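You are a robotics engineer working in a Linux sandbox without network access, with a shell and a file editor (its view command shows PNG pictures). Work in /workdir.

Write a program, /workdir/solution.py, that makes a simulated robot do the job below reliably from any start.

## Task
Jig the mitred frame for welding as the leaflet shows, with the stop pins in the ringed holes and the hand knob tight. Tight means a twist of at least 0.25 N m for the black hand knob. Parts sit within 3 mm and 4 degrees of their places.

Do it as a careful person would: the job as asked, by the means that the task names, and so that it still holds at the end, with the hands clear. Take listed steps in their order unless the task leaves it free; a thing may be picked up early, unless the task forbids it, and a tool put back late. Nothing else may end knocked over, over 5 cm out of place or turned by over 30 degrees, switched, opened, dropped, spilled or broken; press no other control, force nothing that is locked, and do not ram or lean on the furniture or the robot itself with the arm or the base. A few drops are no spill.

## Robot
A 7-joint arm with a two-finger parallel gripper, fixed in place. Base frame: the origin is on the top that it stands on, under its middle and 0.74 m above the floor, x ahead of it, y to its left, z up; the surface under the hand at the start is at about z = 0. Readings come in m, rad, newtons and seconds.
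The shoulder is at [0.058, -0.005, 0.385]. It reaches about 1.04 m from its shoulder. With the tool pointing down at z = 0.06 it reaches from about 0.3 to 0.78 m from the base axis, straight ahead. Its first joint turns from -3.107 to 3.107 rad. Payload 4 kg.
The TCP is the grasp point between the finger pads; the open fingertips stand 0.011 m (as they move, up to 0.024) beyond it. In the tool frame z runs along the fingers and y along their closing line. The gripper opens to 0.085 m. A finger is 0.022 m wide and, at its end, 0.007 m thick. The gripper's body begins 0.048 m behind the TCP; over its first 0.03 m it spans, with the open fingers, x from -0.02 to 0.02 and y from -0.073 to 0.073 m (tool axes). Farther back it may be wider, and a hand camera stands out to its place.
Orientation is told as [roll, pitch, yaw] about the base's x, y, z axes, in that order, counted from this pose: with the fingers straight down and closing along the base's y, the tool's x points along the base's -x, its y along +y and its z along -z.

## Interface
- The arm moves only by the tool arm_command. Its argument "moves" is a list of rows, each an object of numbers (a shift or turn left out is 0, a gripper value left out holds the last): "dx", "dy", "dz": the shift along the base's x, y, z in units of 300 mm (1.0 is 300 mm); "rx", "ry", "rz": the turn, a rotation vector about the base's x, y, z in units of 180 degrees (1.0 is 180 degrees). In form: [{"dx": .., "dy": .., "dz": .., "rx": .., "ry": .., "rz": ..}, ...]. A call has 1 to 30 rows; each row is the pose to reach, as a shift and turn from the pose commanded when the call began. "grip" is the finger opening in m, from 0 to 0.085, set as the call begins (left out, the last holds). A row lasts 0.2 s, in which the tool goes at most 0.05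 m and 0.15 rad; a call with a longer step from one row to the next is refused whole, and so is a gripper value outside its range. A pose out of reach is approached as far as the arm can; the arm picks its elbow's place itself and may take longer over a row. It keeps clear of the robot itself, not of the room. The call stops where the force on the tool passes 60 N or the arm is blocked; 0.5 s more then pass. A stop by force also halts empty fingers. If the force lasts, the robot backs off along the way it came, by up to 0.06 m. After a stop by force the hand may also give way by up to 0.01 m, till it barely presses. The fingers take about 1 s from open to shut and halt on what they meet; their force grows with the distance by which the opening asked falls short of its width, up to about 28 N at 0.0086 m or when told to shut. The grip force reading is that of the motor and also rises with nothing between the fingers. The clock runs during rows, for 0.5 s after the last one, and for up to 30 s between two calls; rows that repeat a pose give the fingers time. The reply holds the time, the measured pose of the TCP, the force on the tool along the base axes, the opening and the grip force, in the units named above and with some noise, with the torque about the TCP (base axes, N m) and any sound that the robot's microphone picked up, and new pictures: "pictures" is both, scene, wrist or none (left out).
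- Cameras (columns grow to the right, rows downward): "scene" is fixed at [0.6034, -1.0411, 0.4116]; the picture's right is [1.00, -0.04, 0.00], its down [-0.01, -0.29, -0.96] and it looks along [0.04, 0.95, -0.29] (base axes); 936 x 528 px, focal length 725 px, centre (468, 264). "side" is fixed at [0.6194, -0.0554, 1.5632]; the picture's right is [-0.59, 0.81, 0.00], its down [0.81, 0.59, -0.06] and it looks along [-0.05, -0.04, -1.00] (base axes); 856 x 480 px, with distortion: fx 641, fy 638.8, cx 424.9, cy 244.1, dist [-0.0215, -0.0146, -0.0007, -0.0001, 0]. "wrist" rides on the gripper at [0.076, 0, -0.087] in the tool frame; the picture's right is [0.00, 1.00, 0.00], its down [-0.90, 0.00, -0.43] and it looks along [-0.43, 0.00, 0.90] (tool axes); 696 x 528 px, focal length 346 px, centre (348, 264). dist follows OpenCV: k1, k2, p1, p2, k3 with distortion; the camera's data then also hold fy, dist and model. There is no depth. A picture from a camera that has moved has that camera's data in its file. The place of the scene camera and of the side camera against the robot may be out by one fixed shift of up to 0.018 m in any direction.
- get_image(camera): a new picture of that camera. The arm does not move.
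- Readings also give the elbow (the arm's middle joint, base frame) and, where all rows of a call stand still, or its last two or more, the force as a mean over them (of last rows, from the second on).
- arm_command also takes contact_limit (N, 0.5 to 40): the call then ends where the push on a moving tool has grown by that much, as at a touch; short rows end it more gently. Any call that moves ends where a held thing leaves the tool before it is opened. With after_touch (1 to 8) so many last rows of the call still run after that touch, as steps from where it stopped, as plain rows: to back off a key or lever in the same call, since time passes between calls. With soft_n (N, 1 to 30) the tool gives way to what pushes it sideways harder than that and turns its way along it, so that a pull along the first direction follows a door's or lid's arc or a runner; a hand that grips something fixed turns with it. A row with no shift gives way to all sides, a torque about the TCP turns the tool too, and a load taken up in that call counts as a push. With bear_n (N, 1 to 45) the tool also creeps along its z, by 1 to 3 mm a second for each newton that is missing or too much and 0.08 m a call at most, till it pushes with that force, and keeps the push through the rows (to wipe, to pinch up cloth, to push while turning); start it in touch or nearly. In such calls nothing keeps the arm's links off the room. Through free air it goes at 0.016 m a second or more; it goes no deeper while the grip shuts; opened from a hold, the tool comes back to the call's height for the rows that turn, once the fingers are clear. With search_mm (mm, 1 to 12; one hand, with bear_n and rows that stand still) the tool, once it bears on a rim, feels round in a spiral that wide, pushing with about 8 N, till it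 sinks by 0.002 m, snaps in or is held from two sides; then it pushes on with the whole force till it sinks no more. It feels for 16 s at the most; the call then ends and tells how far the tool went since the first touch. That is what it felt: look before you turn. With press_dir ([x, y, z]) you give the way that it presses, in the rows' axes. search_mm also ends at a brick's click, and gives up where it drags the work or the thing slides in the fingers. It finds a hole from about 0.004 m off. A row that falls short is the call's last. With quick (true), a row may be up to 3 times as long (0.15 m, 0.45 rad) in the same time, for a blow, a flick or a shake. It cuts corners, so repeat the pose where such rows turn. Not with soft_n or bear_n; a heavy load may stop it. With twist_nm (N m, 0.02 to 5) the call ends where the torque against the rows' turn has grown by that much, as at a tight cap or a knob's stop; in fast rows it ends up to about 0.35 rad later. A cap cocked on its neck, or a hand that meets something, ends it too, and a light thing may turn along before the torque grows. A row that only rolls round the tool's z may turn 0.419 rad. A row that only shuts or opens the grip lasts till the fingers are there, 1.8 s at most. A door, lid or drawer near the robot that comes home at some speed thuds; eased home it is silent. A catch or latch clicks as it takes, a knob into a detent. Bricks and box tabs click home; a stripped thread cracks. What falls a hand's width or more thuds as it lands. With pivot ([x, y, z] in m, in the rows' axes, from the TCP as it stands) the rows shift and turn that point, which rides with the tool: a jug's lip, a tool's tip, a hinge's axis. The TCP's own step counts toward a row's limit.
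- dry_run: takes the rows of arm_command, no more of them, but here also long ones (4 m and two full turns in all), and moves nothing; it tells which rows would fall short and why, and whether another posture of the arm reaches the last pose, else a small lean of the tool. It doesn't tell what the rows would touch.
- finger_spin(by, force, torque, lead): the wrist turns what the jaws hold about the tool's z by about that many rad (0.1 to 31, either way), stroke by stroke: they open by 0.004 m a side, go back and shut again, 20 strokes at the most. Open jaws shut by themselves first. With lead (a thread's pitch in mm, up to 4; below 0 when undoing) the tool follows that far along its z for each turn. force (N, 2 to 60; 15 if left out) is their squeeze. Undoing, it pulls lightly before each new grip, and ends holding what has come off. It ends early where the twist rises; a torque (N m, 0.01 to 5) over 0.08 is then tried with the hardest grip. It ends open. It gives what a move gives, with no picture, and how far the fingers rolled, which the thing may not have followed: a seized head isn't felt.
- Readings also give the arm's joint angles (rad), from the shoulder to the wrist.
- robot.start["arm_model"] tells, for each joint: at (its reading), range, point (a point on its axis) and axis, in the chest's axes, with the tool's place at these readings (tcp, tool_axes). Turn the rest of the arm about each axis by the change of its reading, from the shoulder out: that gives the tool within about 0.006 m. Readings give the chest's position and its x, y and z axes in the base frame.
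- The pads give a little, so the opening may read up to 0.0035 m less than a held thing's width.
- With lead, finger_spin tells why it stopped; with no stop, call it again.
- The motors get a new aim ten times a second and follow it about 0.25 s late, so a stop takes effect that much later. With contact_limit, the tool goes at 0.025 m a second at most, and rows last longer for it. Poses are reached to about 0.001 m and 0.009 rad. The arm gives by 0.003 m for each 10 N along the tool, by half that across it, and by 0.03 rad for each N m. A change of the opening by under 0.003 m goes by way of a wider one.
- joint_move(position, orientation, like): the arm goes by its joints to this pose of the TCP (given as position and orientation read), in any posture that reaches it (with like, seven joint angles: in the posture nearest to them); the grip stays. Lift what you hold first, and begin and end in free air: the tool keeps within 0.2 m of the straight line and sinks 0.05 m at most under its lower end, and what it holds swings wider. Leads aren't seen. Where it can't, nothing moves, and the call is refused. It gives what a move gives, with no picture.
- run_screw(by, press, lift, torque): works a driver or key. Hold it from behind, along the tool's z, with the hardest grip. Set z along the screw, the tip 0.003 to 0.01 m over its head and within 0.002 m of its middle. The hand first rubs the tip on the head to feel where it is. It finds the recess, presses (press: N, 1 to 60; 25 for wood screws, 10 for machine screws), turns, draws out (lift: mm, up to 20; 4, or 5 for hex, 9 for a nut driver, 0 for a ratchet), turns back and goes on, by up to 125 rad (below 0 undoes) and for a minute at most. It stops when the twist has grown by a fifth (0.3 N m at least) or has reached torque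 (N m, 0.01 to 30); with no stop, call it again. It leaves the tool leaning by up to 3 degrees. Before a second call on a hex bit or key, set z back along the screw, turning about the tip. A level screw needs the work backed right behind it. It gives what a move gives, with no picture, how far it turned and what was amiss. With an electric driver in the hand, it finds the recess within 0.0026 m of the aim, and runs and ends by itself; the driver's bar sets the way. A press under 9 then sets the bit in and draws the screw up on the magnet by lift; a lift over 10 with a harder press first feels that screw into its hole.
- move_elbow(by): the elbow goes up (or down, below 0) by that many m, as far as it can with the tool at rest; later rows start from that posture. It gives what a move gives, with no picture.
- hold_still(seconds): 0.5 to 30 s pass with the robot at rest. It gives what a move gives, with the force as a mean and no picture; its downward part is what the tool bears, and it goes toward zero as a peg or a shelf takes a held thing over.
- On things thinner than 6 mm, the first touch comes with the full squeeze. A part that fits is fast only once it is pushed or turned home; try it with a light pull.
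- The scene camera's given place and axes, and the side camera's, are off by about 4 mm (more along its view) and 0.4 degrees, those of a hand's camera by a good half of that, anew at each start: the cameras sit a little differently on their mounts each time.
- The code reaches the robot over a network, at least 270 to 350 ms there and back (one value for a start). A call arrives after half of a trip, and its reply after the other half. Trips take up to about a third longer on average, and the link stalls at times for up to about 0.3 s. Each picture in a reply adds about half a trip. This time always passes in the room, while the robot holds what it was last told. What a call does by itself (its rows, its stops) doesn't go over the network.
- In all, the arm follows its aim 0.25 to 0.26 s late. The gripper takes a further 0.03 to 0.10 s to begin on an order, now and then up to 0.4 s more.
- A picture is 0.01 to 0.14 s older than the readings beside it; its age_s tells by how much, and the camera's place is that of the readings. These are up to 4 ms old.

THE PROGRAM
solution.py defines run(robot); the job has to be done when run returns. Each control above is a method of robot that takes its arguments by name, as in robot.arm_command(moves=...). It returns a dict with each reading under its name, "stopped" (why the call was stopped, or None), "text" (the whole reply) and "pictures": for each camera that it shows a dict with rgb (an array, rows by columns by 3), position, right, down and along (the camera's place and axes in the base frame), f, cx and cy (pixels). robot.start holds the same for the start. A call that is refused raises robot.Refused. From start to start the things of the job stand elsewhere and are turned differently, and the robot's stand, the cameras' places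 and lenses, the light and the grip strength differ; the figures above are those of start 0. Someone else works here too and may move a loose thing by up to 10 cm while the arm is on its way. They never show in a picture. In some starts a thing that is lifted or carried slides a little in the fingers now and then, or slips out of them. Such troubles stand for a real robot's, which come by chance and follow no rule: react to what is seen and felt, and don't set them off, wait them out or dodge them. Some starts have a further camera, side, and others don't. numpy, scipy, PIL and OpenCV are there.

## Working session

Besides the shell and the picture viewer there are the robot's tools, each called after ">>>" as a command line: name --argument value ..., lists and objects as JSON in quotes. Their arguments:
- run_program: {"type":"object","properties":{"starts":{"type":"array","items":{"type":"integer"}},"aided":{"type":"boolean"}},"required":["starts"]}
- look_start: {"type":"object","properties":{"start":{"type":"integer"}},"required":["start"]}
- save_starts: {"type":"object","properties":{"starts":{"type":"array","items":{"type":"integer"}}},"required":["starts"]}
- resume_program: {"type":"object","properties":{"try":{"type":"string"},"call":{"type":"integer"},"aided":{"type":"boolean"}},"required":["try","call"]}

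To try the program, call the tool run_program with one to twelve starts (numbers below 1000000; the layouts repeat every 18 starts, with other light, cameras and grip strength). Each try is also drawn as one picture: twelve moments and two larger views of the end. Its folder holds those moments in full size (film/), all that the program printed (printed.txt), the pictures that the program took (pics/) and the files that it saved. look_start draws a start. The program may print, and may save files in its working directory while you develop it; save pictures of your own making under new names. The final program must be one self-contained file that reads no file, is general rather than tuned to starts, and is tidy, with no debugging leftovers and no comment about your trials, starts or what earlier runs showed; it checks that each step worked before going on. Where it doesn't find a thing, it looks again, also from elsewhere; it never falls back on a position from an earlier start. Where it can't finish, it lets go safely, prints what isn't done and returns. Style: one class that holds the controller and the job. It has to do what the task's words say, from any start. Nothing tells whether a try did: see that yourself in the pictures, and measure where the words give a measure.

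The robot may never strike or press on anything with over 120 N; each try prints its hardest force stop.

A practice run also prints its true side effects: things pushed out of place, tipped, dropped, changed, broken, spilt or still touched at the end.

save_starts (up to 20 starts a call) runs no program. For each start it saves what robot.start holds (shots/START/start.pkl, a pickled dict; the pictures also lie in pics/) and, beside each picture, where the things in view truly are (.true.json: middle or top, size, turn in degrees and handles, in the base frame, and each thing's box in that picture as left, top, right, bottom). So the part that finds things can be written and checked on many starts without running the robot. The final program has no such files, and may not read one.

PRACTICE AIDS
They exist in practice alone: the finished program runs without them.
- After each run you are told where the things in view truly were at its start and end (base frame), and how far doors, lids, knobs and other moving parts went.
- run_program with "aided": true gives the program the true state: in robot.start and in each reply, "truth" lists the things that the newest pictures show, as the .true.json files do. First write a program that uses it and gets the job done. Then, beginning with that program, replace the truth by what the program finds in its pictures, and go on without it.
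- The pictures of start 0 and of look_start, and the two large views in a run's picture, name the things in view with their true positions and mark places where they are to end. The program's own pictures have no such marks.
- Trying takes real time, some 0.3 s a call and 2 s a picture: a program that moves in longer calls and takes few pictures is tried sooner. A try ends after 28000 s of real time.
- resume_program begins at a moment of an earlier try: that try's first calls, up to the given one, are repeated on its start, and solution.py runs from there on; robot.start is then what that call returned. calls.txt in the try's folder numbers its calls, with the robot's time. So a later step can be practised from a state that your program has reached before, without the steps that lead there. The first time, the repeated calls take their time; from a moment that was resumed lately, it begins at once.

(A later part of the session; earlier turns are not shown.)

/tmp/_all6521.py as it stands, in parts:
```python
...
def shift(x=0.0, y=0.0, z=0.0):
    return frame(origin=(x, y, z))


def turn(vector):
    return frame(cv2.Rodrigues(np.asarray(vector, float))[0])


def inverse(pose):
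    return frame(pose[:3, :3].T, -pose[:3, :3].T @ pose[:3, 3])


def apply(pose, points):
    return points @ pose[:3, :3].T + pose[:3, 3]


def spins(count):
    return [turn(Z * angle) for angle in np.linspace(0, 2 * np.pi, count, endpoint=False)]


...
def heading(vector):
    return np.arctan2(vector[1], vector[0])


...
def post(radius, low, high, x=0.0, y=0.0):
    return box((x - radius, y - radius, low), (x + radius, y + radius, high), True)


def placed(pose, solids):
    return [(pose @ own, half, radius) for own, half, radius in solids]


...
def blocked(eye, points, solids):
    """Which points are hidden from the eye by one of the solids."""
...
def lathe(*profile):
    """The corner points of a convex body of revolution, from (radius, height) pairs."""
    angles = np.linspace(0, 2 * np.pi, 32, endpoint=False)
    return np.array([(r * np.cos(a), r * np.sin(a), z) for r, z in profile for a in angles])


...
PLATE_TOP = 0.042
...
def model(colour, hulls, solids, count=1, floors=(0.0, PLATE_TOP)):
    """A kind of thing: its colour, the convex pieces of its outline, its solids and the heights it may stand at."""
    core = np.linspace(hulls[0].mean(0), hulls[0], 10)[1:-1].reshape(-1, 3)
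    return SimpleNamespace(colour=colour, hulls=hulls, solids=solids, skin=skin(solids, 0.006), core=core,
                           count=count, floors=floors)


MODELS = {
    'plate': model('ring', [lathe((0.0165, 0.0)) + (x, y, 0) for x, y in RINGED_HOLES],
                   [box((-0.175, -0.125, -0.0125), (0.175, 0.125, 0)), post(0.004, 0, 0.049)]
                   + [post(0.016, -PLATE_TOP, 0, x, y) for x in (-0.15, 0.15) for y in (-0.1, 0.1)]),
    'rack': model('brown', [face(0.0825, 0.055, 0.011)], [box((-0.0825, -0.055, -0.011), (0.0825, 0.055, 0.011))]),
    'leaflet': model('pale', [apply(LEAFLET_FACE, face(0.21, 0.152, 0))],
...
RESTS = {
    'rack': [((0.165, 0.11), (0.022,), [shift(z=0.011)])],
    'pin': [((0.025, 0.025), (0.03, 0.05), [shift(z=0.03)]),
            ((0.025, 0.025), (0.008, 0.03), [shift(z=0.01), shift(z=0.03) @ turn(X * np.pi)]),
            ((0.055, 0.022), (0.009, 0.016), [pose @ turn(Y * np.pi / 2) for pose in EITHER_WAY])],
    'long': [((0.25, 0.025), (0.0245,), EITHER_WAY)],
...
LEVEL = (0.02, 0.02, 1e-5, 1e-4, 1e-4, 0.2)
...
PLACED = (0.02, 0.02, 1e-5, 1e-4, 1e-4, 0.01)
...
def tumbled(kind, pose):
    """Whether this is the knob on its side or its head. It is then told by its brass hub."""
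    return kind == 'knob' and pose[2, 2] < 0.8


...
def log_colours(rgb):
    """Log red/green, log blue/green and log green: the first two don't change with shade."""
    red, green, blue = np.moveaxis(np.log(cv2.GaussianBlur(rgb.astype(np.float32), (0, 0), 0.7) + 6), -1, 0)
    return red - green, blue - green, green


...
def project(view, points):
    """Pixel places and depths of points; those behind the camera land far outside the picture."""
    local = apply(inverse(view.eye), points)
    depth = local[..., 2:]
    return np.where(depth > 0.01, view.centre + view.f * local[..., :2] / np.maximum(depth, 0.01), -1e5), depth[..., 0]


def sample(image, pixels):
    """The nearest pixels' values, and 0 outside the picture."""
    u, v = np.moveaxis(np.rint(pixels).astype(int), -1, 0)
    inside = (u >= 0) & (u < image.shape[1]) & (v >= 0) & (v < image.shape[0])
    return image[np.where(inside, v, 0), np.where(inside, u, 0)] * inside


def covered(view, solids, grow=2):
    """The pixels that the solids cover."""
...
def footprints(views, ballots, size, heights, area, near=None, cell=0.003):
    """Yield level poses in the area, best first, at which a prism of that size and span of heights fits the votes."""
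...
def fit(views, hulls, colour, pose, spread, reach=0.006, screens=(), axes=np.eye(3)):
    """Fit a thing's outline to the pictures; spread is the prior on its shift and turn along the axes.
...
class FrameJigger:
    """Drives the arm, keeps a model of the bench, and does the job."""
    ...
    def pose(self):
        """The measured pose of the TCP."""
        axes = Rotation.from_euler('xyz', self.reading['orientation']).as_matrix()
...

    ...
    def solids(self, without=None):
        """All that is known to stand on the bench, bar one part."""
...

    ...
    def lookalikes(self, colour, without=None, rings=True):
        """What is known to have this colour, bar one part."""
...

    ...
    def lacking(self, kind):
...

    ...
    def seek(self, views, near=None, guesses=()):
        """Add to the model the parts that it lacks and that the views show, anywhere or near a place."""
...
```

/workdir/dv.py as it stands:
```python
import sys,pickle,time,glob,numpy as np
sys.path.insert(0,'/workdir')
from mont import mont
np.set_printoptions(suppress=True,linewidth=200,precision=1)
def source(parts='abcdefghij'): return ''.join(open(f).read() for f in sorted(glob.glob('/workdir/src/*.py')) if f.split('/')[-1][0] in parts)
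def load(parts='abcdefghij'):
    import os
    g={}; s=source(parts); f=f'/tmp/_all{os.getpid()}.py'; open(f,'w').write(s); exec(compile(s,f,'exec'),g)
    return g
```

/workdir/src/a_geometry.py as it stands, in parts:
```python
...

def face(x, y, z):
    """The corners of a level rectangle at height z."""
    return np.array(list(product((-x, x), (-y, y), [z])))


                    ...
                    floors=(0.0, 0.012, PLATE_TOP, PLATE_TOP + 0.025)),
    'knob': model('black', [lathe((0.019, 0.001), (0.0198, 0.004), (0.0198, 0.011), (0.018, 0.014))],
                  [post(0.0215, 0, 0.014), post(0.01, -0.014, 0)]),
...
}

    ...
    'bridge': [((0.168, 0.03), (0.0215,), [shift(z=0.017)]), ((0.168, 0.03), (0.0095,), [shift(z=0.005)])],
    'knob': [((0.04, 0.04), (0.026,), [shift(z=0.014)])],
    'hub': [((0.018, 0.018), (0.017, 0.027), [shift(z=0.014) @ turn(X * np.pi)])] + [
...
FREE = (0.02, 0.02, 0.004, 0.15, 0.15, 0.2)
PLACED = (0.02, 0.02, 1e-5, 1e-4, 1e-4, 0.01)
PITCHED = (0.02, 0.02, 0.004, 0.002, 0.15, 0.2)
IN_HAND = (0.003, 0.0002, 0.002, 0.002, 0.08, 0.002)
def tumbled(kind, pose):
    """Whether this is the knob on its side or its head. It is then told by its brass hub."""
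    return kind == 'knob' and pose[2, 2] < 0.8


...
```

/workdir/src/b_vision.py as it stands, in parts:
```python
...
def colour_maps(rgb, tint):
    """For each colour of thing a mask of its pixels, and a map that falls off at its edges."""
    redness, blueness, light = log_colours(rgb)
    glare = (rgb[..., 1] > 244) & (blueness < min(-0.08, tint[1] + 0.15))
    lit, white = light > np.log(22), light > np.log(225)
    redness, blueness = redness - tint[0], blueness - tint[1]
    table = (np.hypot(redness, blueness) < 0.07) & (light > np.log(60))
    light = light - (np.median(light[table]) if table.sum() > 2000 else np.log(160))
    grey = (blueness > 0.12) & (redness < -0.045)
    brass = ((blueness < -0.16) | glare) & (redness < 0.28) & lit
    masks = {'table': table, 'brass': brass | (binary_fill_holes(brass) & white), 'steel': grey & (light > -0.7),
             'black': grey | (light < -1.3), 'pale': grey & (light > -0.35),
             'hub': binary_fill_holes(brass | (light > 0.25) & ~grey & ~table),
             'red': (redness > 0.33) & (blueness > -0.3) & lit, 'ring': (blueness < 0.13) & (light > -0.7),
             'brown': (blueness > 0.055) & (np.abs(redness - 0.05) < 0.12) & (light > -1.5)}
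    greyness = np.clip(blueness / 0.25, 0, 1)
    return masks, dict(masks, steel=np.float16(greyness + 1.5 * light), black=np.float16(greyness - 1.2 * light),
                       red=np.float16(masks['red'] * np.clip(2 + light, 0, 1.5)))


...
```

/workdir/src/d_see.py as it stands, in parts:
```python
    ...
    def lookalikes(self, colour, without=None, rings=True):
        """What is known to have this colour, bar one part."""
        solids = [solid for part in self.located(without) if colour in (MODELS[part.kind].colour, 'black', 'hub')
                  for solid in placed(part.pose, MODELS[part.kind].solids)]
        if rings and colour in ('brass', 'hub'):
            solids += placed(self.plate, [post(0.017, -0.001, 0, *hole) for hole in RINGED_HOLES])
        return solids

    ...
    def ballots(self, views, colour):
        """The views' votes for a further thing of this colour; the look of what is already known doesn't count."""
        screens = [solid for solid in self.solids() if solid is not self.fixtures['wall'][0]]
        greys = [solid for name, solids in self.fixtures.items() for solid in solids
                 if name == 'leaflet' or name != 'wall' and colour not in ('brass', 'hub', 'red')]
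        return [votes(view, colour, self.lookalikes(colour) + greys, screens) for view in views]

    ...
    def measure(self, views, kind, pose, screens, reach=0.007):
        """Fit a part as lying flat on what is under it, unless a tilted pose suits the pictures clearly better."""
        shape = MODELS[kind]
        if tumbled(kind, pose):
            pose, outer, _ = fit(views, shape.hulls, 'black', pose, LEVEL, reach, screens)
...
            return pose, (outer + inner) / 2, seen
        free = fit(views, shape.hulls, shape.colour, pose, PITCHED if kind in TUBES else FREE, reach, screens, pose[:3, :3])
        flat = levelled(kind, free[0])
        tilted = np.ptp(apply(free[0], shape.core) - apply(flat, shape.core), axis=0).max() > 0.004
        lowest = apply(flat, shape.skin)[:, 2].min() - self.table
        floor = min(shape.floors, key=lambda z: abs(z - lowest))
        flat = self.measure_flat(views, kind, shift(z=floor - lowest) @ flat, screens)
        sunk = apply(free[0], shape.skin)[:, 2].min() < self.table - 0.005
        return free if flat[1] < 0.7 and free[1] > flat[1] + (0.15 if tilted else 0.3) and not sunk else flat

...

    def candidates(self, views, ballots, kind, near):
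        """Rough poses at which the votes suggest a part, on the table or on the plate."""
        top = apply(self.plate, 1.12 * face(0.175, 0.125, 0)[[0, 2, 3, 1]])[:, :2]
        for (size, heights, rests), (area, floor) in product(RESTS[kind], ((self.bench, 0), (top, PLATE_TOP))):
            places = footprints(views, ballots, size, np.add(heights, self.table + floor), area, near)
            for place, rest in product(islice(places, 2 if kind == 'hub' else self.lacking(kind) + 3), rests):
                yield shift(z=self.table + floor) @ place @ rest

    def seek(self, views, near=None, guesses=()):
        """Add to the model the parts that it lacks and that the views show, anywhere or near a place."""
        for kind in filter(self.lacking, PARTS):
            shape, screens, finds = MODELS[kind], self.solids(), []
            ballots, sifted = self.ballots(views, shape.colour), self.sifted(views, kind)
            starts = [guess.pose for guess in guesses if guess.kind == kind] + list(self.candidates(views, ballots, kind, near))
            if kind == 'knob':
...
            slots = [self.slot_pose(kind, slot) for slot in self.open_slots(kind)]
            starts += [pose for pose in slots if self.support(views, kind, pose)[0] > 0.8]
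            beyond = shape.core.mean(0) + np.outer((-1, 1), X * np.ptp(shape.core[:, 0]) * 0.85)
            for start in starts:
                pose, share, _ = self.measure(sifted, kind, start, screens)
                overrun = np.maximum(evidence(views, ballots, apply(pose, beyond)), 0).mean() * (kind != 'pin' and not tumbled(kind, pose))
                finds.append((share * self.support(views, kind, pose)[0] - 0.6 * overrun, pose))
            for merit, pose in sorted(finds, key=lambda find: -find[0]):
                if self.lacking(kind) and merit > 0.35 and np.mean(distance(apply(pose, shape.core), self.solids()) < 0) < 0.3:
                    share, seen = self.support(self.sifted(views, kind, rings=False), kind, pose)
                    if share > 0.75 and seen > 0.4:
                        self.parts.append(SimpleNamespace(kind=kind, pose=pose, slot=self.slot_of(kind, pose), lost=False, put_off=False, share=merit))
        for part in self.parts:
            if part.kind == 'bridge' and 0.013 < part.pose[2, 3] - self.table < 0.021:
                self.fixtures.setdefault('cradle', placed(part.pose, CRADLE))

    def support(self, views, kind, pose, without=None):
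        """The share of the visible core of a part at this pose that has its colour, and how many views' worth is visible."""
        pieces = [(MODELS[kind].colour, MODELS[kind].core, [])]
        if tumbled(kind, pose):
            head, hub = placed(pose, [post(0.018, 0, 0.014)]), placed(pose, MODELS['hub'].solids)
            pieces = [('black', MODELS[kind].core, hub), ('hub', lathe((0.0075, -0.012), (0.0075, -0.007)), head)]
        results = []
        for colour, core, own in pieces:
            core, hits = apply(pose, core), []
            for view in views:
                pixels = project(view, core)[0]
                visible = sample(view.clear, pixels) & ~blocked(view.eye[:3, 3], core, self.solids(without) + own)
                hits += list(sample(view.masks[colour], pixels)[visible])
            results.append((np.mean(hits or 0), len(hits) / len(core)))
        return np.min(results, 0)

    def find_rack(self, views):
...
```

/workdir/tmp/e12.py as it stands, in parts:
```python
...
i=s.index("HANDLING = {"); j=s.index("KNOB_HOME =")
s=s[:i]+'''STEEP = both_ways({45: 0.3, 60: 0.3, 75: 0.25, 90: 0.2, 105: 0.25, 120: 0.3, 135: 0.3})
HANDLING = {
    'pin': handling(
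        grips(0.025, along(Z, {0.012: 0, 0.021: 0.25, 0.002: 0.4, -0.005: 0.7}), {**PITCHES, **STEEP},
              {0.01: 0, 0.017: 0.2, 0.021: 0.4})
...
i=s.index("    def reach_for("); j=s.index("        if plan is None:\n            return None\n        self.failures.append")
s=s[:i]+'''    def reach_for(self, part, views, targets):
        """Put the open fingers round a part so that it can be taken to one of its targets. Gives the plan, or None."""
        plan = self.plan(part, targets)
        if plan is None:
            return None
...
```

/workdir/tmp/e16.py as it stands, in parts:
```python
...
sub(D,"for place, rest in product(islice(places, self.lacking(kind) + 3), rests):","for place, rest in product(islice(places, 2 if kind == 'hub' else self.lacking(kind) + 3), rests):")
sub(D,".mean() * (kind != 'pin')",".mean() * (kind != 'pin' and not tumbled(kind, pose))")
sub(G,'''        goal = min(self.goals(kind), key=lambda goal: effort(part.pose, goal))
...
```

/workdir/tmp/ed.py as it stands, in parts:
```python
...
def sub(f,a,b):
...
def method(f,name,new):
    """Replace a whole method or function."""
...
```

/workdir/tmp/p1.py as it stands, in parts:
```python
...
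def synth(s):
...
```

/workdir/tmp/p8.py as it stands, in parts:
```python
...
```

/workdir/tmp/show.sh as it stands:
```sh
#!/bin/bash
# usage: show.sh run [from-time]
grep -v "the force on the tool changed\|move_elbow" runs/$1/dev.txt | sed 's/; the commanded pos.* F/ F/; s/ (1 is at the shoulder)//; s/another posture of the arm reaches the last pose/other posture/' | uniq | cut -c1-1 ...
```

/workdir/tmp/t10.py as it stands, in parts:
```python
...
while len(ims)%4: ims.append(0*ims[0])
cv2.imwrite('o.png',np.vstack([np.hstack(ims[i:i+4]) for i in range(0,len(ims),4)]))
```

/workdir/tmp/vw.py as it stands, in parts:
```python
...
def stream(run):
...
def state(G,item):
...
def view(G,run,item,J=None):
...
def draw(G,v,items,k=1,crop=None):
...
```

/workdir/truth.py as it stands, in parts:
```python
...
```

```bash
cd /workdir/tmp; cat > p11.py <<'E'
from p1 import *
np.set_printoptions(suppress=True,linewidth=250)
for s in range(18):
    J=synth(s); I=inverse(J.plate)
    f=lambda p:'(%4.0f,%4.0f,%4.0f)'%(*(I@p.pose)[:2,3]*1000,np.degrees(heading((I@p.pose)[:3,2 if p.kind=='pin' else 0])))
    print('%2d'%s,'P(%3.0f,%4.0f,%3.0f)'%(*J.plate[:2,3]*1000,np.degrees(heading(J.plate[:3,0]))),'ly',*[f(p) for p in J.parts if p.kind=='pin' and p.pose[2,2]<0.5],'|',*[p.kind[0]+f(p) for p in J.parts if p.kind!='pin'])
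for s in (0,1,2,3):
    J=synth(s); I=inverse(J.plate)
    print([((I@p.pose)[:2,3]*1000).round().tolist()+[round(p.pose[2,2],2)] for p in J.parts if p.kind=='pin'])
E
python3 p11.py
```

```text
 0 P(456,   3,-45) ly (-273, -38, -86) | k(-194,-100,  30) l( 379, -41,  95) l( 540,  52, 112) b(-351, -79,  -5) s( 158,-191,  56) s( 267, 203, -78)
 1 P(456,   4,-45) ly | k(  56,-151,  -6) l( 368, -30,  92) l( 459,  78, 101) b(-350, -75,   0) s( 222,  -9, 100) s( 301,  77, 101)
 2 P(457,   4,-45) ly | k(  43,-158,  65) l( 366,  -5,  90) l( 501,  76,  51) b(-350, -75,   0) s(  52, 150,   0) s( 270, -35, -76)
 3 P(386,  75,-45) ly | k(-421, 139,-141) l( 302, 150, -84) l( 465, 175,-124) b(-350, -75,   0) s( 203,-153,-109) s( 392,-137,-162)
 4 P(325, 280,-90) ly | k( -85,-203,-126) l( 360, -20,  87) l( 490,-120,-113) b(-350, -75,   0) s( 208, -69,-106) s( 293,  44,  91)
 5 P(315,  75,-45) ly (-190,  -7, -83) | k(-430,  -6, 132) l( 367,  99,  88) l( 512,  22, 113) b(-350, -75,   0) s( 209,  61,  90) s( 271, -30, 102)
 6 P(386,  75,-45) ly (-430,  33,-178) | k(  26,-143, 117) l( 359,  42,  93) l( 470, -44,  85) b(-350, -75,   0) s( 191,  32,  89) s( 276, -33,  97)
 7 P(275,-270,-90) ly (-439,  29, 176) | k(-208,-103,  53) l( 360,  18,  91) l( 456,-100,  73) b(-350, -75,   0) s( 203,  25, 104) s( 313, 104, -89)
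 8 P(325, 180,-90) ly | k(-464,  83,  42) l( 354,  57,  92) l( 452,-130, -91) b(-350, -75,   0) s( 221, -90,  64) s( 303,  46,  87)
 9 P(386,  75,-45) ly | k(-143,-149, 114) l( 351,   1,  91) l( 445,  75, -88) b(-350, -75,   0) s( 223, -31, 103) s( 298, -89,  86)
10 P(325, 280,-90) ly | k(-334, 157, -59) l( 364,  40,  90) l( 479,  13,  81) b(-350, -75,   0) s( 244,  -7,  97) s( 303,  99,  95)
11 P(456,   4,-45) ly (-215, -40, -84) | k(-425,  -0, 153) l( 383,  28,  86) l( 502,  94, 115) b(-350, -75,   0) s( 211, -59,-102) s( 285, -34, 100)
12 P(325,-320,-90) ly | k(-462, 140,  46) l( 364,-123,  90) l( 478, -26, 121) b(-350, -75,   0) s( 270, -85,  79) s( 133,-223,  38)
13 P(492, -31,-45) ly | k(  -7,-195,  45) l( 348, -26,  91) l( 462,  71,-111) b(-350, -75,   0) s( 204,  20,  70) s( 296, -14,  84)
14 P(386,  75,-45) ly | k(-436,  76, -96) l( 354,  22,  93) l( 436,  93,  82) b(-350, -75,   0) s( 231,  42, 103) s( 299, -64,  93)
15 P(386,  75,-45) ly | k(-106,-173, -28) l( 357, -82,  90) l( 489, -65, -84) b(-350, -75,   0) s( 233, -11,  74) s( 303,  25,  92)
16 P(456,   4,-45) ly | k(-156,-151,-167) l( 330, 116,  86) l( 406, -71,  82) b(-350, -75,   0) s( 516, -59, 111) s( 209, -81,-119)
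17 P(420,  35,-45) ly | k(-320, 223, 164) l( 378,  42,  96) l( 519,   9, -72) b(-350, -75,  -1) s( 237, 115,  83) s( 267,-131, 130)
[[-273.0, -38.0, np.float64(0.0)], [-292.0, 202.0, np.float64(1.0)], [-429.0, 34.0, np.float64(1.0)], [-194.0, 98.0, np.float64(0.92)], [-308.0, 134.0, np.float64(1.0)], [-209.0, -18.0, np.float64(1.0)]]
[[-158.0, 197.0, np.float64(1.0)], [-308.0, 216.0, np.float64(1.0)], [-451.0, -15.0, np.float64(1.0)], [1.0, 139.0, np.float64(1.0)], [-34.0, -193.0, np.float64(1.0)], [-193.0, 99.0, np.float64(1.0)]]
[[-200.0, 51.0, np.float64(0.99)], [-297.0, 128.0, np.float64(1.0)], [-205.0, -96.0, np.float64(1.0)], [-69.0, 149.0, np.float64(1.0)], [-427.0, 45.0, np.float64(1.0)], [-406.0, 152.0, np.float64(1.0)]]
[[-185.0, 136.0, np.float64(1.0)], [-239.0, 129.0, np.float64(1.0)], [-258.0, 276.0, np.float64(1.0)], [-339.0, 231.0, np.float64(1.0)], [-112.0, 189.0, np.float64(1.0)], [-263.0, 201.0, np.float64(1.0)]]
```

```bash
cd /workdir/tmp; python3 p8.py 2>&1 | cut -c1-330; python3 - <<'E'
import cv2,numpy as np
a=cv2.imread('/workdir/shots/9/pics/000_scene.png'); import os
print(os.listdir('/workdir/shots/9/pics'))
cv2.imwrite('/workdir/tmp/o.png',a)
E
```

```text
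finite 2430
1.0 [0.48, 0.26, 0.04, -0.37, 0.02, 0.22] 0.053 fits False True {'stand': 27.6, 'plate': 1.3, 'rack': 87.5, 'leaflet': 224.9, 'wall': 405.7, 'cradle': 109.0} [-0.  0.  0.]
1.0 [0.48, 0.26, 0.04, -0.37, 0.02, 0.22] 0.059 fits True True {'stand': 26.0, 'plate': 1.9, 'rack': 87.5, 'leaflet': 224.9, 'wall': 405.7, 'cradle': 107.2} [-0.  0.  0.]
1.0 [0.48, 0.26, 0.04, -0.37, 0.02, 0.22] 0.048 fits False True {'stand': 28.9, 'plate': 1.0, 'rack': 87.5, 'leaflet': 224.9, 'wall': 405.7, 'cradle': 110.7} [-0.  0.  0.]
0.8 [0.85, 0.25, 0.04, -0.35, -0.13, 0.07] 0.048 fits False True {'stand': 5.8, 'plate': 0.9, 'rack': 59.8, 'leaflet': 225.0, 'wall': 408.4, 'cradle': 95.4} [-0. -0.  0.]
0.8 [0.85, 0.25, 0.04, -0.35, -0.13, 0.07] 0.053 fits False True {'stand': 5.7, 'plate': 1.0, 'rack': 59.8, 'leaflet': 225.0, 'wall': 408.4, 'cradle': 93.4} [-0. -0.  0.]
0.6 [0.6, 0.26, 0.04, -0.36, -0.03, 0.08] 0.059 fits False True {'stand': 21.8, 'plate': 0.6, 'rack': 80.2, 'leaflet': 223.3, 'wall': 403.2, 'cradle': 98.9} [-0.  0.  0.]
0.6 [0.6, 0.26, 0.04, -0.36, -0.03, 0.08] 0.048 fits False True {'stand': 25.5, 'plate': 0.7, 'rack': 81.6, 'leaflet': 223.4, 'wall': 402.3, 'cradle': 104.1} [-0.  0.  0.]
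0.6 [0.6, 0.26, 0.04, -0.36, -0.03, 0.08] 0.053 fits False True {'stand': 24.1, 'plate': 0.7, 'rack': 81.6, 'leaflet': 223.4, 'wall': 402.3, 'cradle': 102.2} [-0.  0.  0.]
[0.4 0.1 0. ]
['000_wrist.true.json', '000_scene.png', '000_side.true.json', '000_wrist.json', '000_scene.json', '000_scene.true.json', '000_wrist.png', '000_side.json', '000_side.png']
```

View /workdir/tmp/o.png

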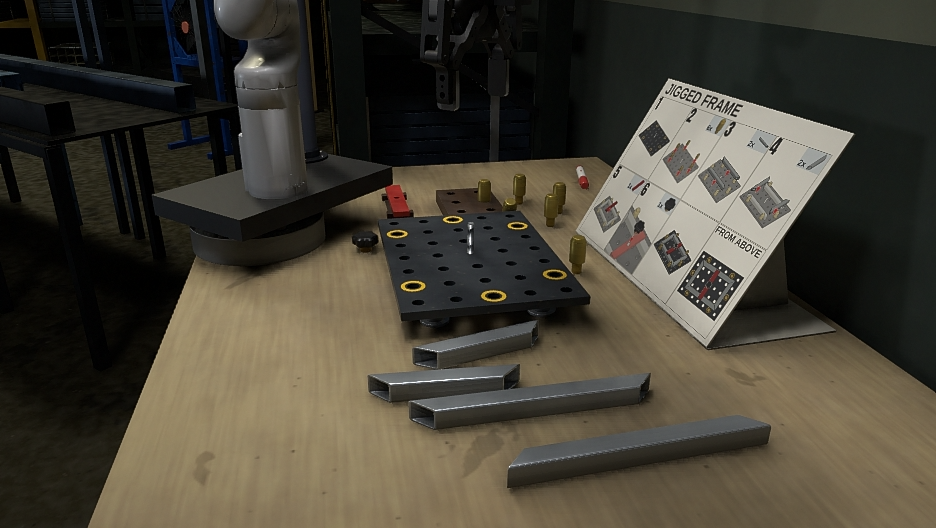

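```bash
cd /workdir/tmp; tmp=1; sed -i 's/for im in (v.rgb.*/for im in (v.rgb[...,::-1], np.dstack([v.masks["black"]*255,v.masks["hub"]*255,v.masks["hub"]*255]).astype(np.uint8)):/; s/%4: ims/%6: ims/; s/ims\[i:i+4\]/ims[i:i+6]/; s/len(ims),4)/len(ims),6)/' t10.py; python3 t10.py 018_start54:99,100,101,102,103 018_start54:104,105 018_start54:124,125,134,135,136; cd ..;  tmp/show.sh 018_start54 | sed -n '151,200p' | grep -v unwound
```

```text
[1617.1 c818 v158] searched; lacks ['knob']
[1672.0 c841 v168] searched; lacks []
[1701.5 c847 v170] inspect knob (519.7,-15.1,58.2) NOT FOUND known 11
[1742.4 c867 v178] searched; lacks ['knob']
[1798.1 c890 v188] searched; lacks []
[1824.9 c896 v190] inspect knob (519.8,-15.1,58.2) NOT FOUND known 11
[1865.3 c916 v198] searched; lacks []
[1887.5 c922 v200] inspect knob (520.0,-15.1,58.2) moved(0.5,0.1,0.0) q0.36 err(0.5,0.0,0.2) tilt 55/55 known 12
[1887.5 c922 v200]  plan knob None err(0.5,0.0,0.2) tilt 55/55
[1887.5 c923 v200]  plan knob lean24 roll-79 grip(17.4,-0.0,7.7) open59 slide0 goal(245.7,-99.0,-21.5) err(0.5,0.0,0.2) tilt 55/55
[1903.6 c926 v201]  plan knob lean38 roll-62 grip(18.0,0.0,7.0) open59 slide0 goal(245.7,-99.0,-21.5) err(-0.4,-0.1,0.2) tilt 55/55
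[1923.5 c933 v201]  picked w 0.0409 T [-0.01, -0.01, -0.03]
[1942.3 c944 v201]  let go (244.7,-98.8,-20.2)
[1955.0 c953 v203] inspect knob (559.4,-239.1,21.8) NOT FOUND known 11
[2002.0 c977 v213] searched; lacks []
[2018.7 c983 v215] inspect knob (564.1,-247.9,13.9) NOT FOUND known 11
[2058.7 c1002 v223] searched; lacks []
[2071.8 c1008 v225] inspect knob (565.6,-249.4,13.9) NOT FOUND known 11
[2117.6 c1031 v235] searched; lacks []
[2134.2 c1037 v237] inspect knob (563.9,-248.5,13.9) NOT FOUND known 11
[2174.2 c1056 v245] searched; lacks []
[2187.1 c1062 v247] inspect knob (565.1,-249.5,13.9) NOT FOUND known 11
[2232.5 c1085 v257] searched; lacks []
[2249.4 c1091 v259] inspect knob (563.4,-247.3,13.9) NOT FOUND known 11
[2289.3 c1110 v267] searched; lacks []
[2302.5 c1116 v269] inspect knob (564.4,-248.7,13.9) NOT FOUND known 11
   TROUBLE too many steps were needed c1116
real 2607 cpu 311 calls 1119 views 269
```

View /workdir/tmp/o.png

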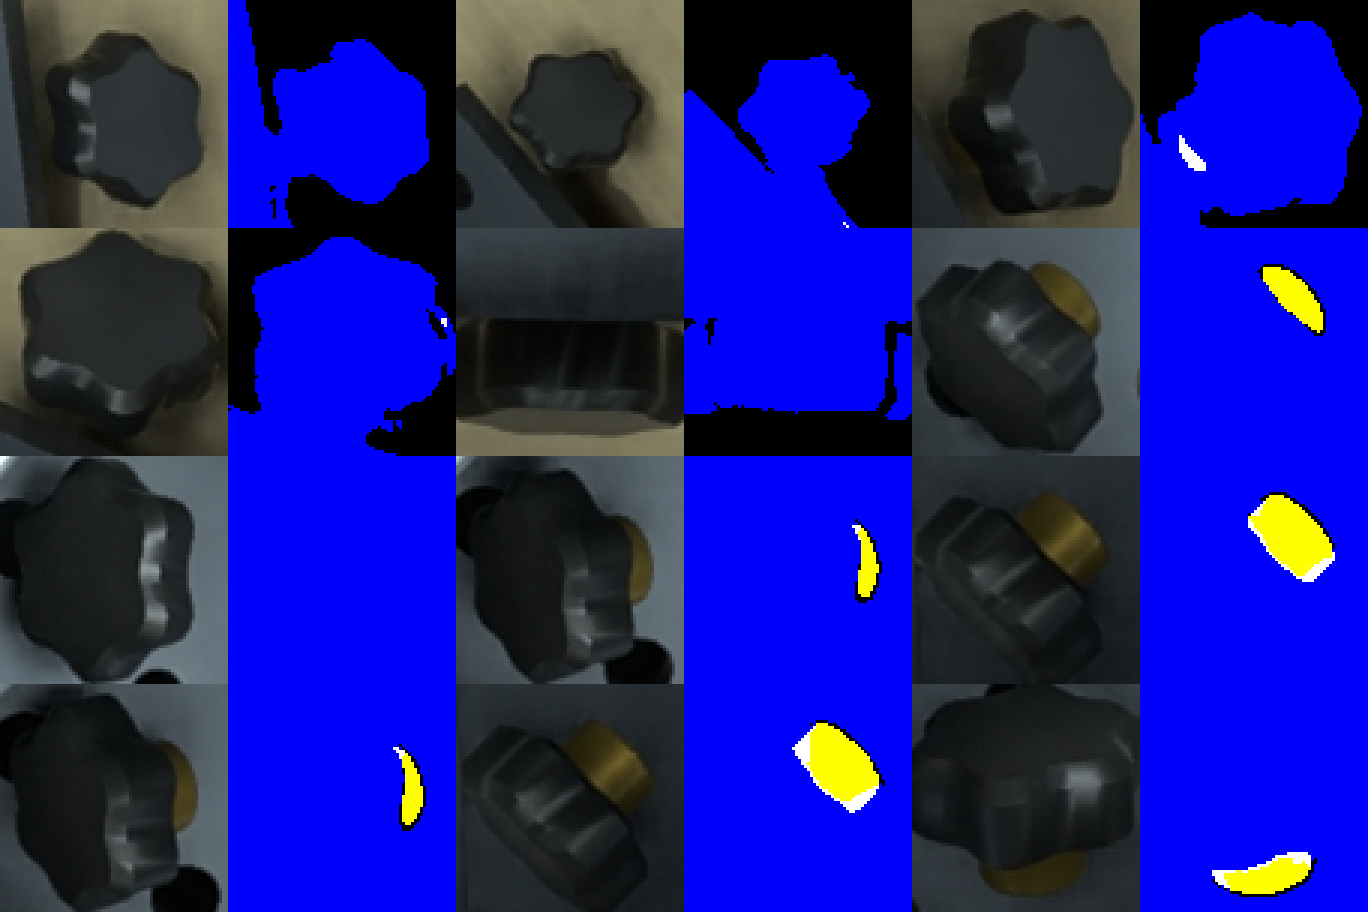

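```bash
cd /workdir/tmp; grep -c "slipped" ../runs/*/dev.txt | grep -v ":0"; grep -h "slipped" ../runs/*/dev.txt | cut -c1-60 | awk '{print $3}' | sort | uniq -c; cat > t11.py <<'E'
from vw import *
G=dv.load(); globals().update(G)
for r,n,zs in (('017_start38',35,0.012),('017_start42',35,0.012),('017_start42',32,0.026)):
    S=stream(r); J=state(G,S[n-1]); v=view(G,r,S[n-1],J); t=[t for t in S[n-1][5] if 'knob' in t['name']][0]; c=np.array(t['centre'])
    m=binary_fill_holes(v.masks['black']).astype(np.uint8); x,y=project(v,c)[0].astype(int)
    lab=cv2.connectedComponents(m)[1]; con=cv2.findContours(np.uint8(lab==lab[y,x]),cv2.RETR_EXTERNAL,cv2.CHAIN_APPROX_NONE)[0][0][:,0]
    rays=np.c_[(con-v.centre)/v.f,np.ones(len(con))]@v.eye[:3,:3].T; P=v.eye[:2,3]+rays[:,:2]*(zs-v.eye[2,3])/rays[:,2:]
    P-=c[:2]; R=np.hypot(*P.T); th=np.arctan2(P[:,1],P[:,0])-np.radians(t['yaw']); k=R<0.03
    A=np.column_stack([np.ones(len(th))]+[f(j*th) for j in (1,2,6,12) for f in (np.cos,np.sin)])
    print(r,n,t.get('size'),(np.linalg.lstsq(A[k],R[k],rcond=None)[0]*1000).round(2),'px',(np.linalg.norm(v.eye[:3,3]-c)/v.f*1000).round(2))
S=stream('018_start54')
for n in (100,105,135,203,215,269):
    t=[t for t in S[n-1][5] if 'knob' in t['name']]; print(n,t and {k:t[0][k] for k in t[0] if k not in('name','box')})
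E
python3 t11.py
```

```text
../runs/011_start21/dev.txt:3
../runs/011_start22/dev.txt:3
../runs/011_start28/dev.txt:2
../runs/013_start21/dev.txt:2
../runs/014_start18/dev.txt:2
../runs/018_start54/dev.txt:2
      1 knob
     12 pin
      1 short
017_start38 35 [0.041, 0.043, 0.028] [19.2  0.2 -0.2  0.1  0.1 -1.7  0.1  0.   0.1] px 0.88
017_start42 35 [0.041, 0.043, 0.028] [18.6  0.1 -0.2  0.  -0.2 -1.7 -0.  -0.1  0.1] px 0.9
017_start42 32 [0.041, 0.043, 0.028] [20.1  0.9 -1.7  0.7 -0.7 -1.4 -0.  -0.2 -0.3] px 0.63
100 {'centre': [0.459, -0.198, 0.016], 'size': [0.041, 0.043, 0.028], 'yaw': -27.0, 'tilt': 54, 'foot_top_z': [-0.015, 0.048]}
105 {'centre': [0.52, -0.015, 0.058], 'size': [0.041, 0.043, 0.028], 'yaw': -88.0, 'tilt': 55, 'foot_top_z': [0.033, 0.083]}
135 {'centre': [0.52, -0.015, 0.058], 'size': [0.041, 0.043, 0.028], 'yaw': -88.0, 'tilt': 55, 'foot_top_z': [0.033, 0.083]}
203 {'centre': [0.568, -0.25, 0.016], 'size': [0.041, 0.043, 0.028], 'yaw': -31.0, 'tilt': 55, 'foot_top_z': [-0.009, 0.041]}
215 {'centre': [0.568, -0.25, 0.016], 'size': [0.041, 0.043, 0.028], 'yaw': -31.0, 'tilt': 55, 'foot_top_z': [-0.009, 0.041]}
269 {'centre': [0.568, -0.25, 0.016], 'size': [0.041, 0.043, 0.028], 'yaw': -31.0, 'tilt': 55, 'foot_top_z': [-0.009, 0.041]}
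```

```bash
cd /workdir/tmp; cp -r ../src src_v3; python3 - <<'E'
from ed import *
sub(A,'''def face(x, y, z):''','''def lobes(first):
    """The corner points of every other lobe of the knob's star-shaped head, from that angle on."""
    angles = np.radians(np.add.outer((0, 120, 240), np.linspace(-30, 30, 9)).ravel() + first)
    rim = (0.0197 + 0.0017 * np.cos(6 * angles)) * np.exp(1j * angles)
    return np.array([(scale * point.real, scale * point.imag, z) for point in rim
                     for scale, z in ((0.95, 0.0005), (1, 0.003), (1, 0.012), (0.94, 0.014))])


def face(x, y, z):''')
sub(A,"""    'knob': model('black', [lathe((0.019, 0.001), (0.0198, 0.004), (0.0198, 0.011), (0.018, 0.014))],
                  [post(0.0215, 0, 0.014), post(0.01, -0.014, 0)]),
    'hub': model('hub', [lathe((0.009, -0.014), (0.01, -0.013), (0.01, 0.0))], [post(0.01, -0.014, 0)]),
""","""    'knob': model('black', [lobes(0), lobes(60)], [post(0.0215, 0, 0.014), post(0.01, -0.014, 0)]),
""")
s=open(A).read(); a=s.index("    'knob': [((0.04, 0.04), (0.026,)"); b=s.index("}\nPARTS =")
s=s[:a]+"""    'knob': [((0.038, 0.038), (0.024,), [shift(z=0.014) @ spin for spin in spins(18)[:3]]
              + [spin @ shift(-0.005, 0, 0.016) @ turn(Y * np.radians(55)) @ spins(12)[1] for spin in spins(12)]),
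             ((0.038, 0.038), (0.011,), [shift(z=0.014) @ turn(X * np.pi) @ spin for spin in spins(18)[:3]])],
"""+s[b:]
s=s.replace('"""Whether this is the knob on its side or its head. It is then told by its brass hub."""','"""Whether this is the knob tipped onto its rim or lying on its head."""')
s=s.replace("PLACED = (0.02, 0.02, 1e-5, 1e-4, 1e-4, 0.01)\n","")
open(A,'w').write(s)
sub(B,"""    masks = {'table': table, 'brass': brass | (binary_fill_holes(brass) & white), 'steel': grey & (light > -0.7),
             'black': grey | (light < -1.3), 'pale': grey & (light > -0.35),
             'hub': binary_fill_holes(brass | (light > 0.25) & ~grey & ~table),
""","""    black, hub = grey | (light < -1.3), binary_fill_holes(brass | (light > 0.25) & ~grey & ~table)
    dark = cv2.morphologyEx(light, cv2.MORPH_CLOSE, np.ones((75, 75))) - light > 0.25
    masks = {'table': table, 'brass': brass | (binary_fill_holes(brass) & white), 'steel': grey & (light > -0.7),
             'black': black, 'hub': hub, 'knob': black | hub, 'dark': dark | hub, 'pale': grey & (light > -0.35),
""")
sub(B,"black=np.float16(greyness - 1.2 * light)","black=np.float16(greyness - 1.8 * light)")
sub(D,"""if colour in (MODELS[part.kind].colour, 'black', 'hub')\n""","""if colour in (MODELS[part.kind].colour, 'black', 'knob', 'dark')\n""")
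sub(D,"if rings and colour in ('brass', 'hub'):","if rings and colour in ('brass', 'dark'):")
sub(D,"colour not in ('brass', 'hub', 'red')]","colour not in ('brass', 'red') and (name, colour) != ('plate', 'dark')]")
sub(D,"""            pose, outer, _ = fit(views, shape.hulls, 'black', pose, LEVEL, reach, screens)
            pose, inner, seen = fit(views, MODELS['hub'].hulls, 'hub', pose, PLACED, 0.004, screens)
            return pose, (outer + inner) / 2, seen
""","""            return fit(views, shape.hulls, shape.colour, pose, LEVEL, reach, screens)
""")
method(D,'candidates','''
    def candidates(self, views, ballots, kind, near):
        """Rough poses at which the votes suggest a part, on the table or on the plate."""
        top = apply(self.plate, 1.12 * face(0.175, 0.125, 0)[[0, 2, 3, 1]])[:, :2]
        for area, floor, colour in ((self.bench, self.table, 'knob'), (top, self.table + PLATE_TOP, 'dark')):
            if kind == 'knob':
                ballots = self.ballots(views, colour)
            for size, heights, rests in RESTS[kind]:
                places = footprints(views, ballots, size, np.add(heights, floor), area, near)
                for place, rest in product(islice(places, 2 if kind == 'knob' else self.lacking(kind) + 3), rests):
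                    yield shift(z=floor) @ place @ rest
''')
sub(D,"""            if kind == 'knob':
                starts += self.candidates(views, self.ballots(views, 'hub'), 'hub', near)
""","")
sub(D," * (kind != 'pin' and not tumbled(kind, pose))"," * (kind != 'pin')")
method(D,'support','''
    def support(self, views, kind, pose, without=None):
        """The share of the visible core of a part at this pose that has its colour, and how many views' worth is visible."""
        def hits(colour, core, own=()):
            core, screens, found = apply(pose, core), self.solids(without) + placed(pose, own), []
            for view in views:
                pixels = project(view, core)[0]
                visible = sample(view.clear, pixels) & ~blocked(view.eye[:3, 3], core, screens)
                found += list(sample(view.masks[colour], pixels)[visible])
            return found

        shape = MODELS[kind]
        found = hits(shape.colour, shape.core, shape.solids[1:] if tumbled(kind, pose) else ())
        hub = hits('hub', lathe((0.0075, -0.012), (0.0075, -0.007)), shape.solids[:1]) if tumbled(kind, pose) else []
        return min(np.mean(found or 0), np.mean(hub + [True] * 10)), len(found) / len(shape.core)
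''')
E
cat > t9.py <<'E'
from vw import *
import time
G=dv.load(); globals().update(G)
cv2.setNumThreads(1)
ims=[]; CACHE={}
for a in sys.argv[1:]:
    r,ns=a.split(':'); S=CACHE.setdefault(r,None) or stream(r); CACHE[r]=S
    ns=list(range(int(ns.split('-')[0]),int(ns.split('-')[1])+1)) if '-' in ns else list(map(int,ns.split(',')))
    k=ns[-1]-1 if ns[0]>1 else 14
    J=state(G,S[k]); V=[view(G,r,S[i-1],J) for i in ns]; J.parts=[p for p in J.parts if p.kind!='knob']; J.held=None
    t=[t for i in ns for t in S[i-1][5] if 'knob' in t['name']][-1]; L=[]
    m0=FrameJigger.measure
    def m(J,views,kind,pose,*a):
        o=m0(J,views,kind,pose,*a)
        if kind=='knob': L.append((o[1],J.support(V,kind,o[0]),o[0]))
        return o
    FrameJigger.measure=m
    t0=time.time(); J.seek(V,np.array(t['centre'][:2])+0.03 if len(V)<5 else None); FrameJigger.measure=m0
    k=[p for p in J.parts if p.kind=='knob']
    f=lambda p:f"tilt{np.degrees(np.arccos(p[2,2].clip(-1,1))):.0f} dir{np.degrees(heading(p[:3,2])):.0f} err{((p[:3,3]-t['centre'])*1000).round(1)}"
    o=[]; seen=set()
    for q,s,p in sorted(L,key=lambda l:-l[0]*l[1][0]):
        if round(p[2,2]*2) not in seen: seen.add(round(p[2,2]*2)); o.append(f't{np.degrees(np.arccos(p[2,2].clip(-1,1))):.0f} q{q:.2f} s{s[0]:.2f}')
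    print(a[4:],'true',t['tilt'],t['centre'][2],'->',k and f(k[0].pose)+f' m{k[0].share:.2f}',len(L),f'{time.time()-t0:.0f}s |',' | '.join(o))
    ims+=[draw(G,v,[(MODELS['knob'].hulls,p.pose,(0,0,255)) for p in k],3,(np.array(t['centre']),38,38))[:228,:228] for v in V[-2:]]
ims=[cv2.copyMakeBorder(i,0,228-i.shape[0],0,228-i.shape[1],0) for i in ims]
while len(ims)%6: ims.append(0*ims[0])
cv2.imwrite('o.png',np.vstack([np.hstack(ims[i:i+6]) for i in range(0,len(ims),6)]))
E
R=018_start54; python3 t9.py 017_start38:32,33 017_start38:35,36 017_start42:32,33 017_start42:35,36 $R:93,94 $R:96,97 $R:99,100 $R:101,102 $R:104,105 $R:124,125 $R:134,135 $R:137,138 $R:149,150 $R:202,203 $R:214,215 $R:106-113 $R:204-213
```

```text
start38:32,33 true 0 0.014 -> tilt0 dir170 err[-0.4  0.3  0.3] m0.91 54 4s | t0 q0.91 s1.00 | t55 q0.63 s1.00 | t180 q0.29 s0.15
start38:35,36 true 180 0.014 -> tilt180 dir-69 err[-0.4 -0.1  0.3] m0.97 55 4s | t180 q0.98 s0.99 | t55 q0.71 s0.99 | t0 q0.69 s0.42
start42:32,33 true 0 0.014 -> tilt0 dir-175 err[ 0.2 -0.8  0.1] m0.88 54 4s | t0 q0.88 s1.00 | t55 q0.61 s0.99 | t180 q0.34 s0.67
start42:35,36 true 180 0.014 -> tilt180 dir-8 err[0.1 0.2 0.1] m0.81 18 2s | t180 q0.90 s0.90 | t0 q0.53 s0.48 | t55 q0.52 s0.41
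start54:93,94 true 0 0.014 -> tilt0 dir-143 err[-0.1  0.5 -0.1] m0.89 72 5s | t0 q0.89 s1.00 | t55 q0.46 s1.00 | t180 q0.46 s1.00
start54:96,97 true 0 0.014 -> tilt0 dir-110 err[ 0.1 -0.1 -0.1] m0.92 21 2s | t0 q0.92 s1.00 | t55 q0.60 s1.00 | t180 q0.40 s0.07
start54:99,100 true 54 0.016 -> tilt55 dir-136 err[ 0.6  0.9 -0.1] m0.84 55 4s | t55 q0.85 s1.00 | t0 q0.71 s1.00 | t180 q0.36 s0.43
start54:101,102 true 54 0.016 -> tilt55 dir-136 err[ 1.2  1.1 -0.1] m0.93 54 4s | t55 q0.94 s1.00 | t0 q0.56 s0.98 | t180 q0.26 s0.14
start54:104,105 true 55 0.058 -> [] 36 3s | t55 q0.34 s0.91 | t0 q0.33 s0.90 | t180 q0.39 s0.07
start54:124,125 true 55 0.058 -> [] 36 3s | t0 q0.27 s0.97 | t55 q0.27 s0.97 | t180 q0.34 s0.10
start54:134,135 true 55 0.058 -> [] 36 3s | t0 q0.27 s0.97 | t55 q0.24 s0.99 | t180 q0.34 s0.10
start54:137,138 true 55 0.058 -> [] 36 3s | t0 q0.26 s0.98 | t55 q0.22 s0.91 | t180 q0.22 s0.07
start54:149,150 true 55 0.058 -> tilt0 dir-125 err[100.9  -3.2  -2.1] m0.39 36 3s | t0 q0.42 s0.93 | t55 q0.37 s0.95 | t180 q0.31 s0.14
start54:202,203 true 55 0.016 -> tilt55 dir150 err[ 1.4 -1.  -0.1] m0.87 54 4s | t55 q0.96 s0.90 | t0 q0.57 s0.80 | t180 q0.44 s0.07
start54:214,215 true 55 0.016 -> tilt55 dir149 err[ 1.5 -1.  -0.1] m0.89 54 4s | t55 q0.96 s0.93 | t0 q0.52 s0.80 | t180 q0.28 s0.11
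start54:106-113 true 55 0.058 -> tilt0 dir149 err[-424.6  133.9  -44.1] m0.57 72 16s | t0 q0.61 s0.93 | t55 q0.62 s0.90 | t180 q0.45 s0.50
start54:204-213 true 55 0.016 -> tilt55 dir148 err[ 1.2 -1.2 -0.1] m0.89 72 21s | t55 q0.92 s0.97 | t180 q0.75 s0.77 | t0 q0.58 s0.94
```

```bash
cd /workdir/tmp; cat > t12.py <<'E'
from vw import *
G=dv.load(); globals().update(G)
r='018_start54'; S=stream(r); ims=[]
for n in (104,105,124,125):
    J=state(G,S[n-1]); J.parts=[p for p in J.parts if p.kind!='knob']; v=view(G,r,S[n-1],J); b=J.ballots([v],'dark')[0]
    im=(255*(v.rgb[...,::-1]/255.)**0.6).astype(np.uint8); o=im.copy(); o[b>0]=(0,0,255); o[b==0]//=3
    ims.append(np.vstack([im[:400,130:570],o[:400,130:570]]))
cv2.imwrite('o.png',cv2.resize(np.hstack(ims),None,fx=0.85,fy=0.85,interpolation=cv2.INTER_AREA))
E
python3 t12.py
```

```text
(no output)
```

View /workdir/tmp/o.png

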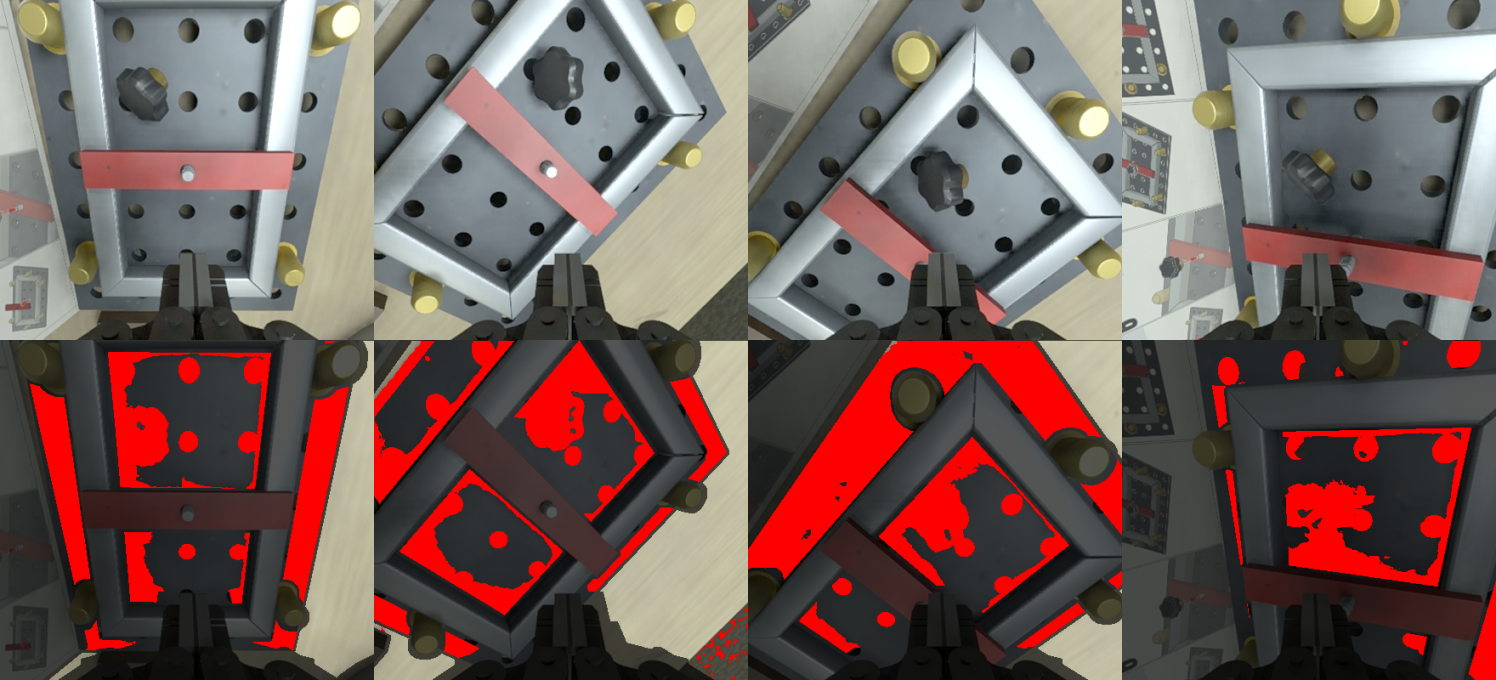

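```bash
cd /workdir/tmp; cat > t12.py <<'E'
from vw import *
G=dv.load(); globals().update(G)
r='018_start54'; S=stream(r); ims=[]
for n in (104,105,124,125,136,149):
    J=state(G,S[n-1]); J.parts=[p for p in J.parts if p.kind!='knob']; v=view(G,r,S[n-1],J)
    red,blue,light=log_colours(cv2.GaussianBlur(v.rgb.astype(np.float32),(0,0),1.2))
    on=covered(v,J.fixtures['plate'][:1],0)&~covered(v,J.lookalikes('dark'))&v.clear
    x,y=project(v,np.array([0.52,-0.015,0.058]))[0].astype(int); sl=np.s_[max(y-75,0):y+75,max(x-75,0):x+75]
    f=lambda a,k:cv2.applyColorMap(np.uint8(np.clip(128+k*(a-np.median(a[on])),0,255)),cv2.COLORMAP_JET)[sl]
    print(n,np.median((blue-red)[on]).round(2),np.exp(np.median(light[on])).round())
    ims.append(np.vstack([cv2.resize(i,(225,225)) for i in [(255*(v.rgb[...,::-1]/255.)**0.6).astype(np.uint8)[sl],f(blue-red,600),f(light,128),f(blue-red+0.3*light,350)]]))
cv2.imwrite('o.png',np.hstack(ims))
E
python3 t12.py
```

```text
104 0.19 79.0
105 0.19 85.0
124 0.19 82.0
125 0.19 67.0
136 0.2 63.0
149 0.19 81.0
```

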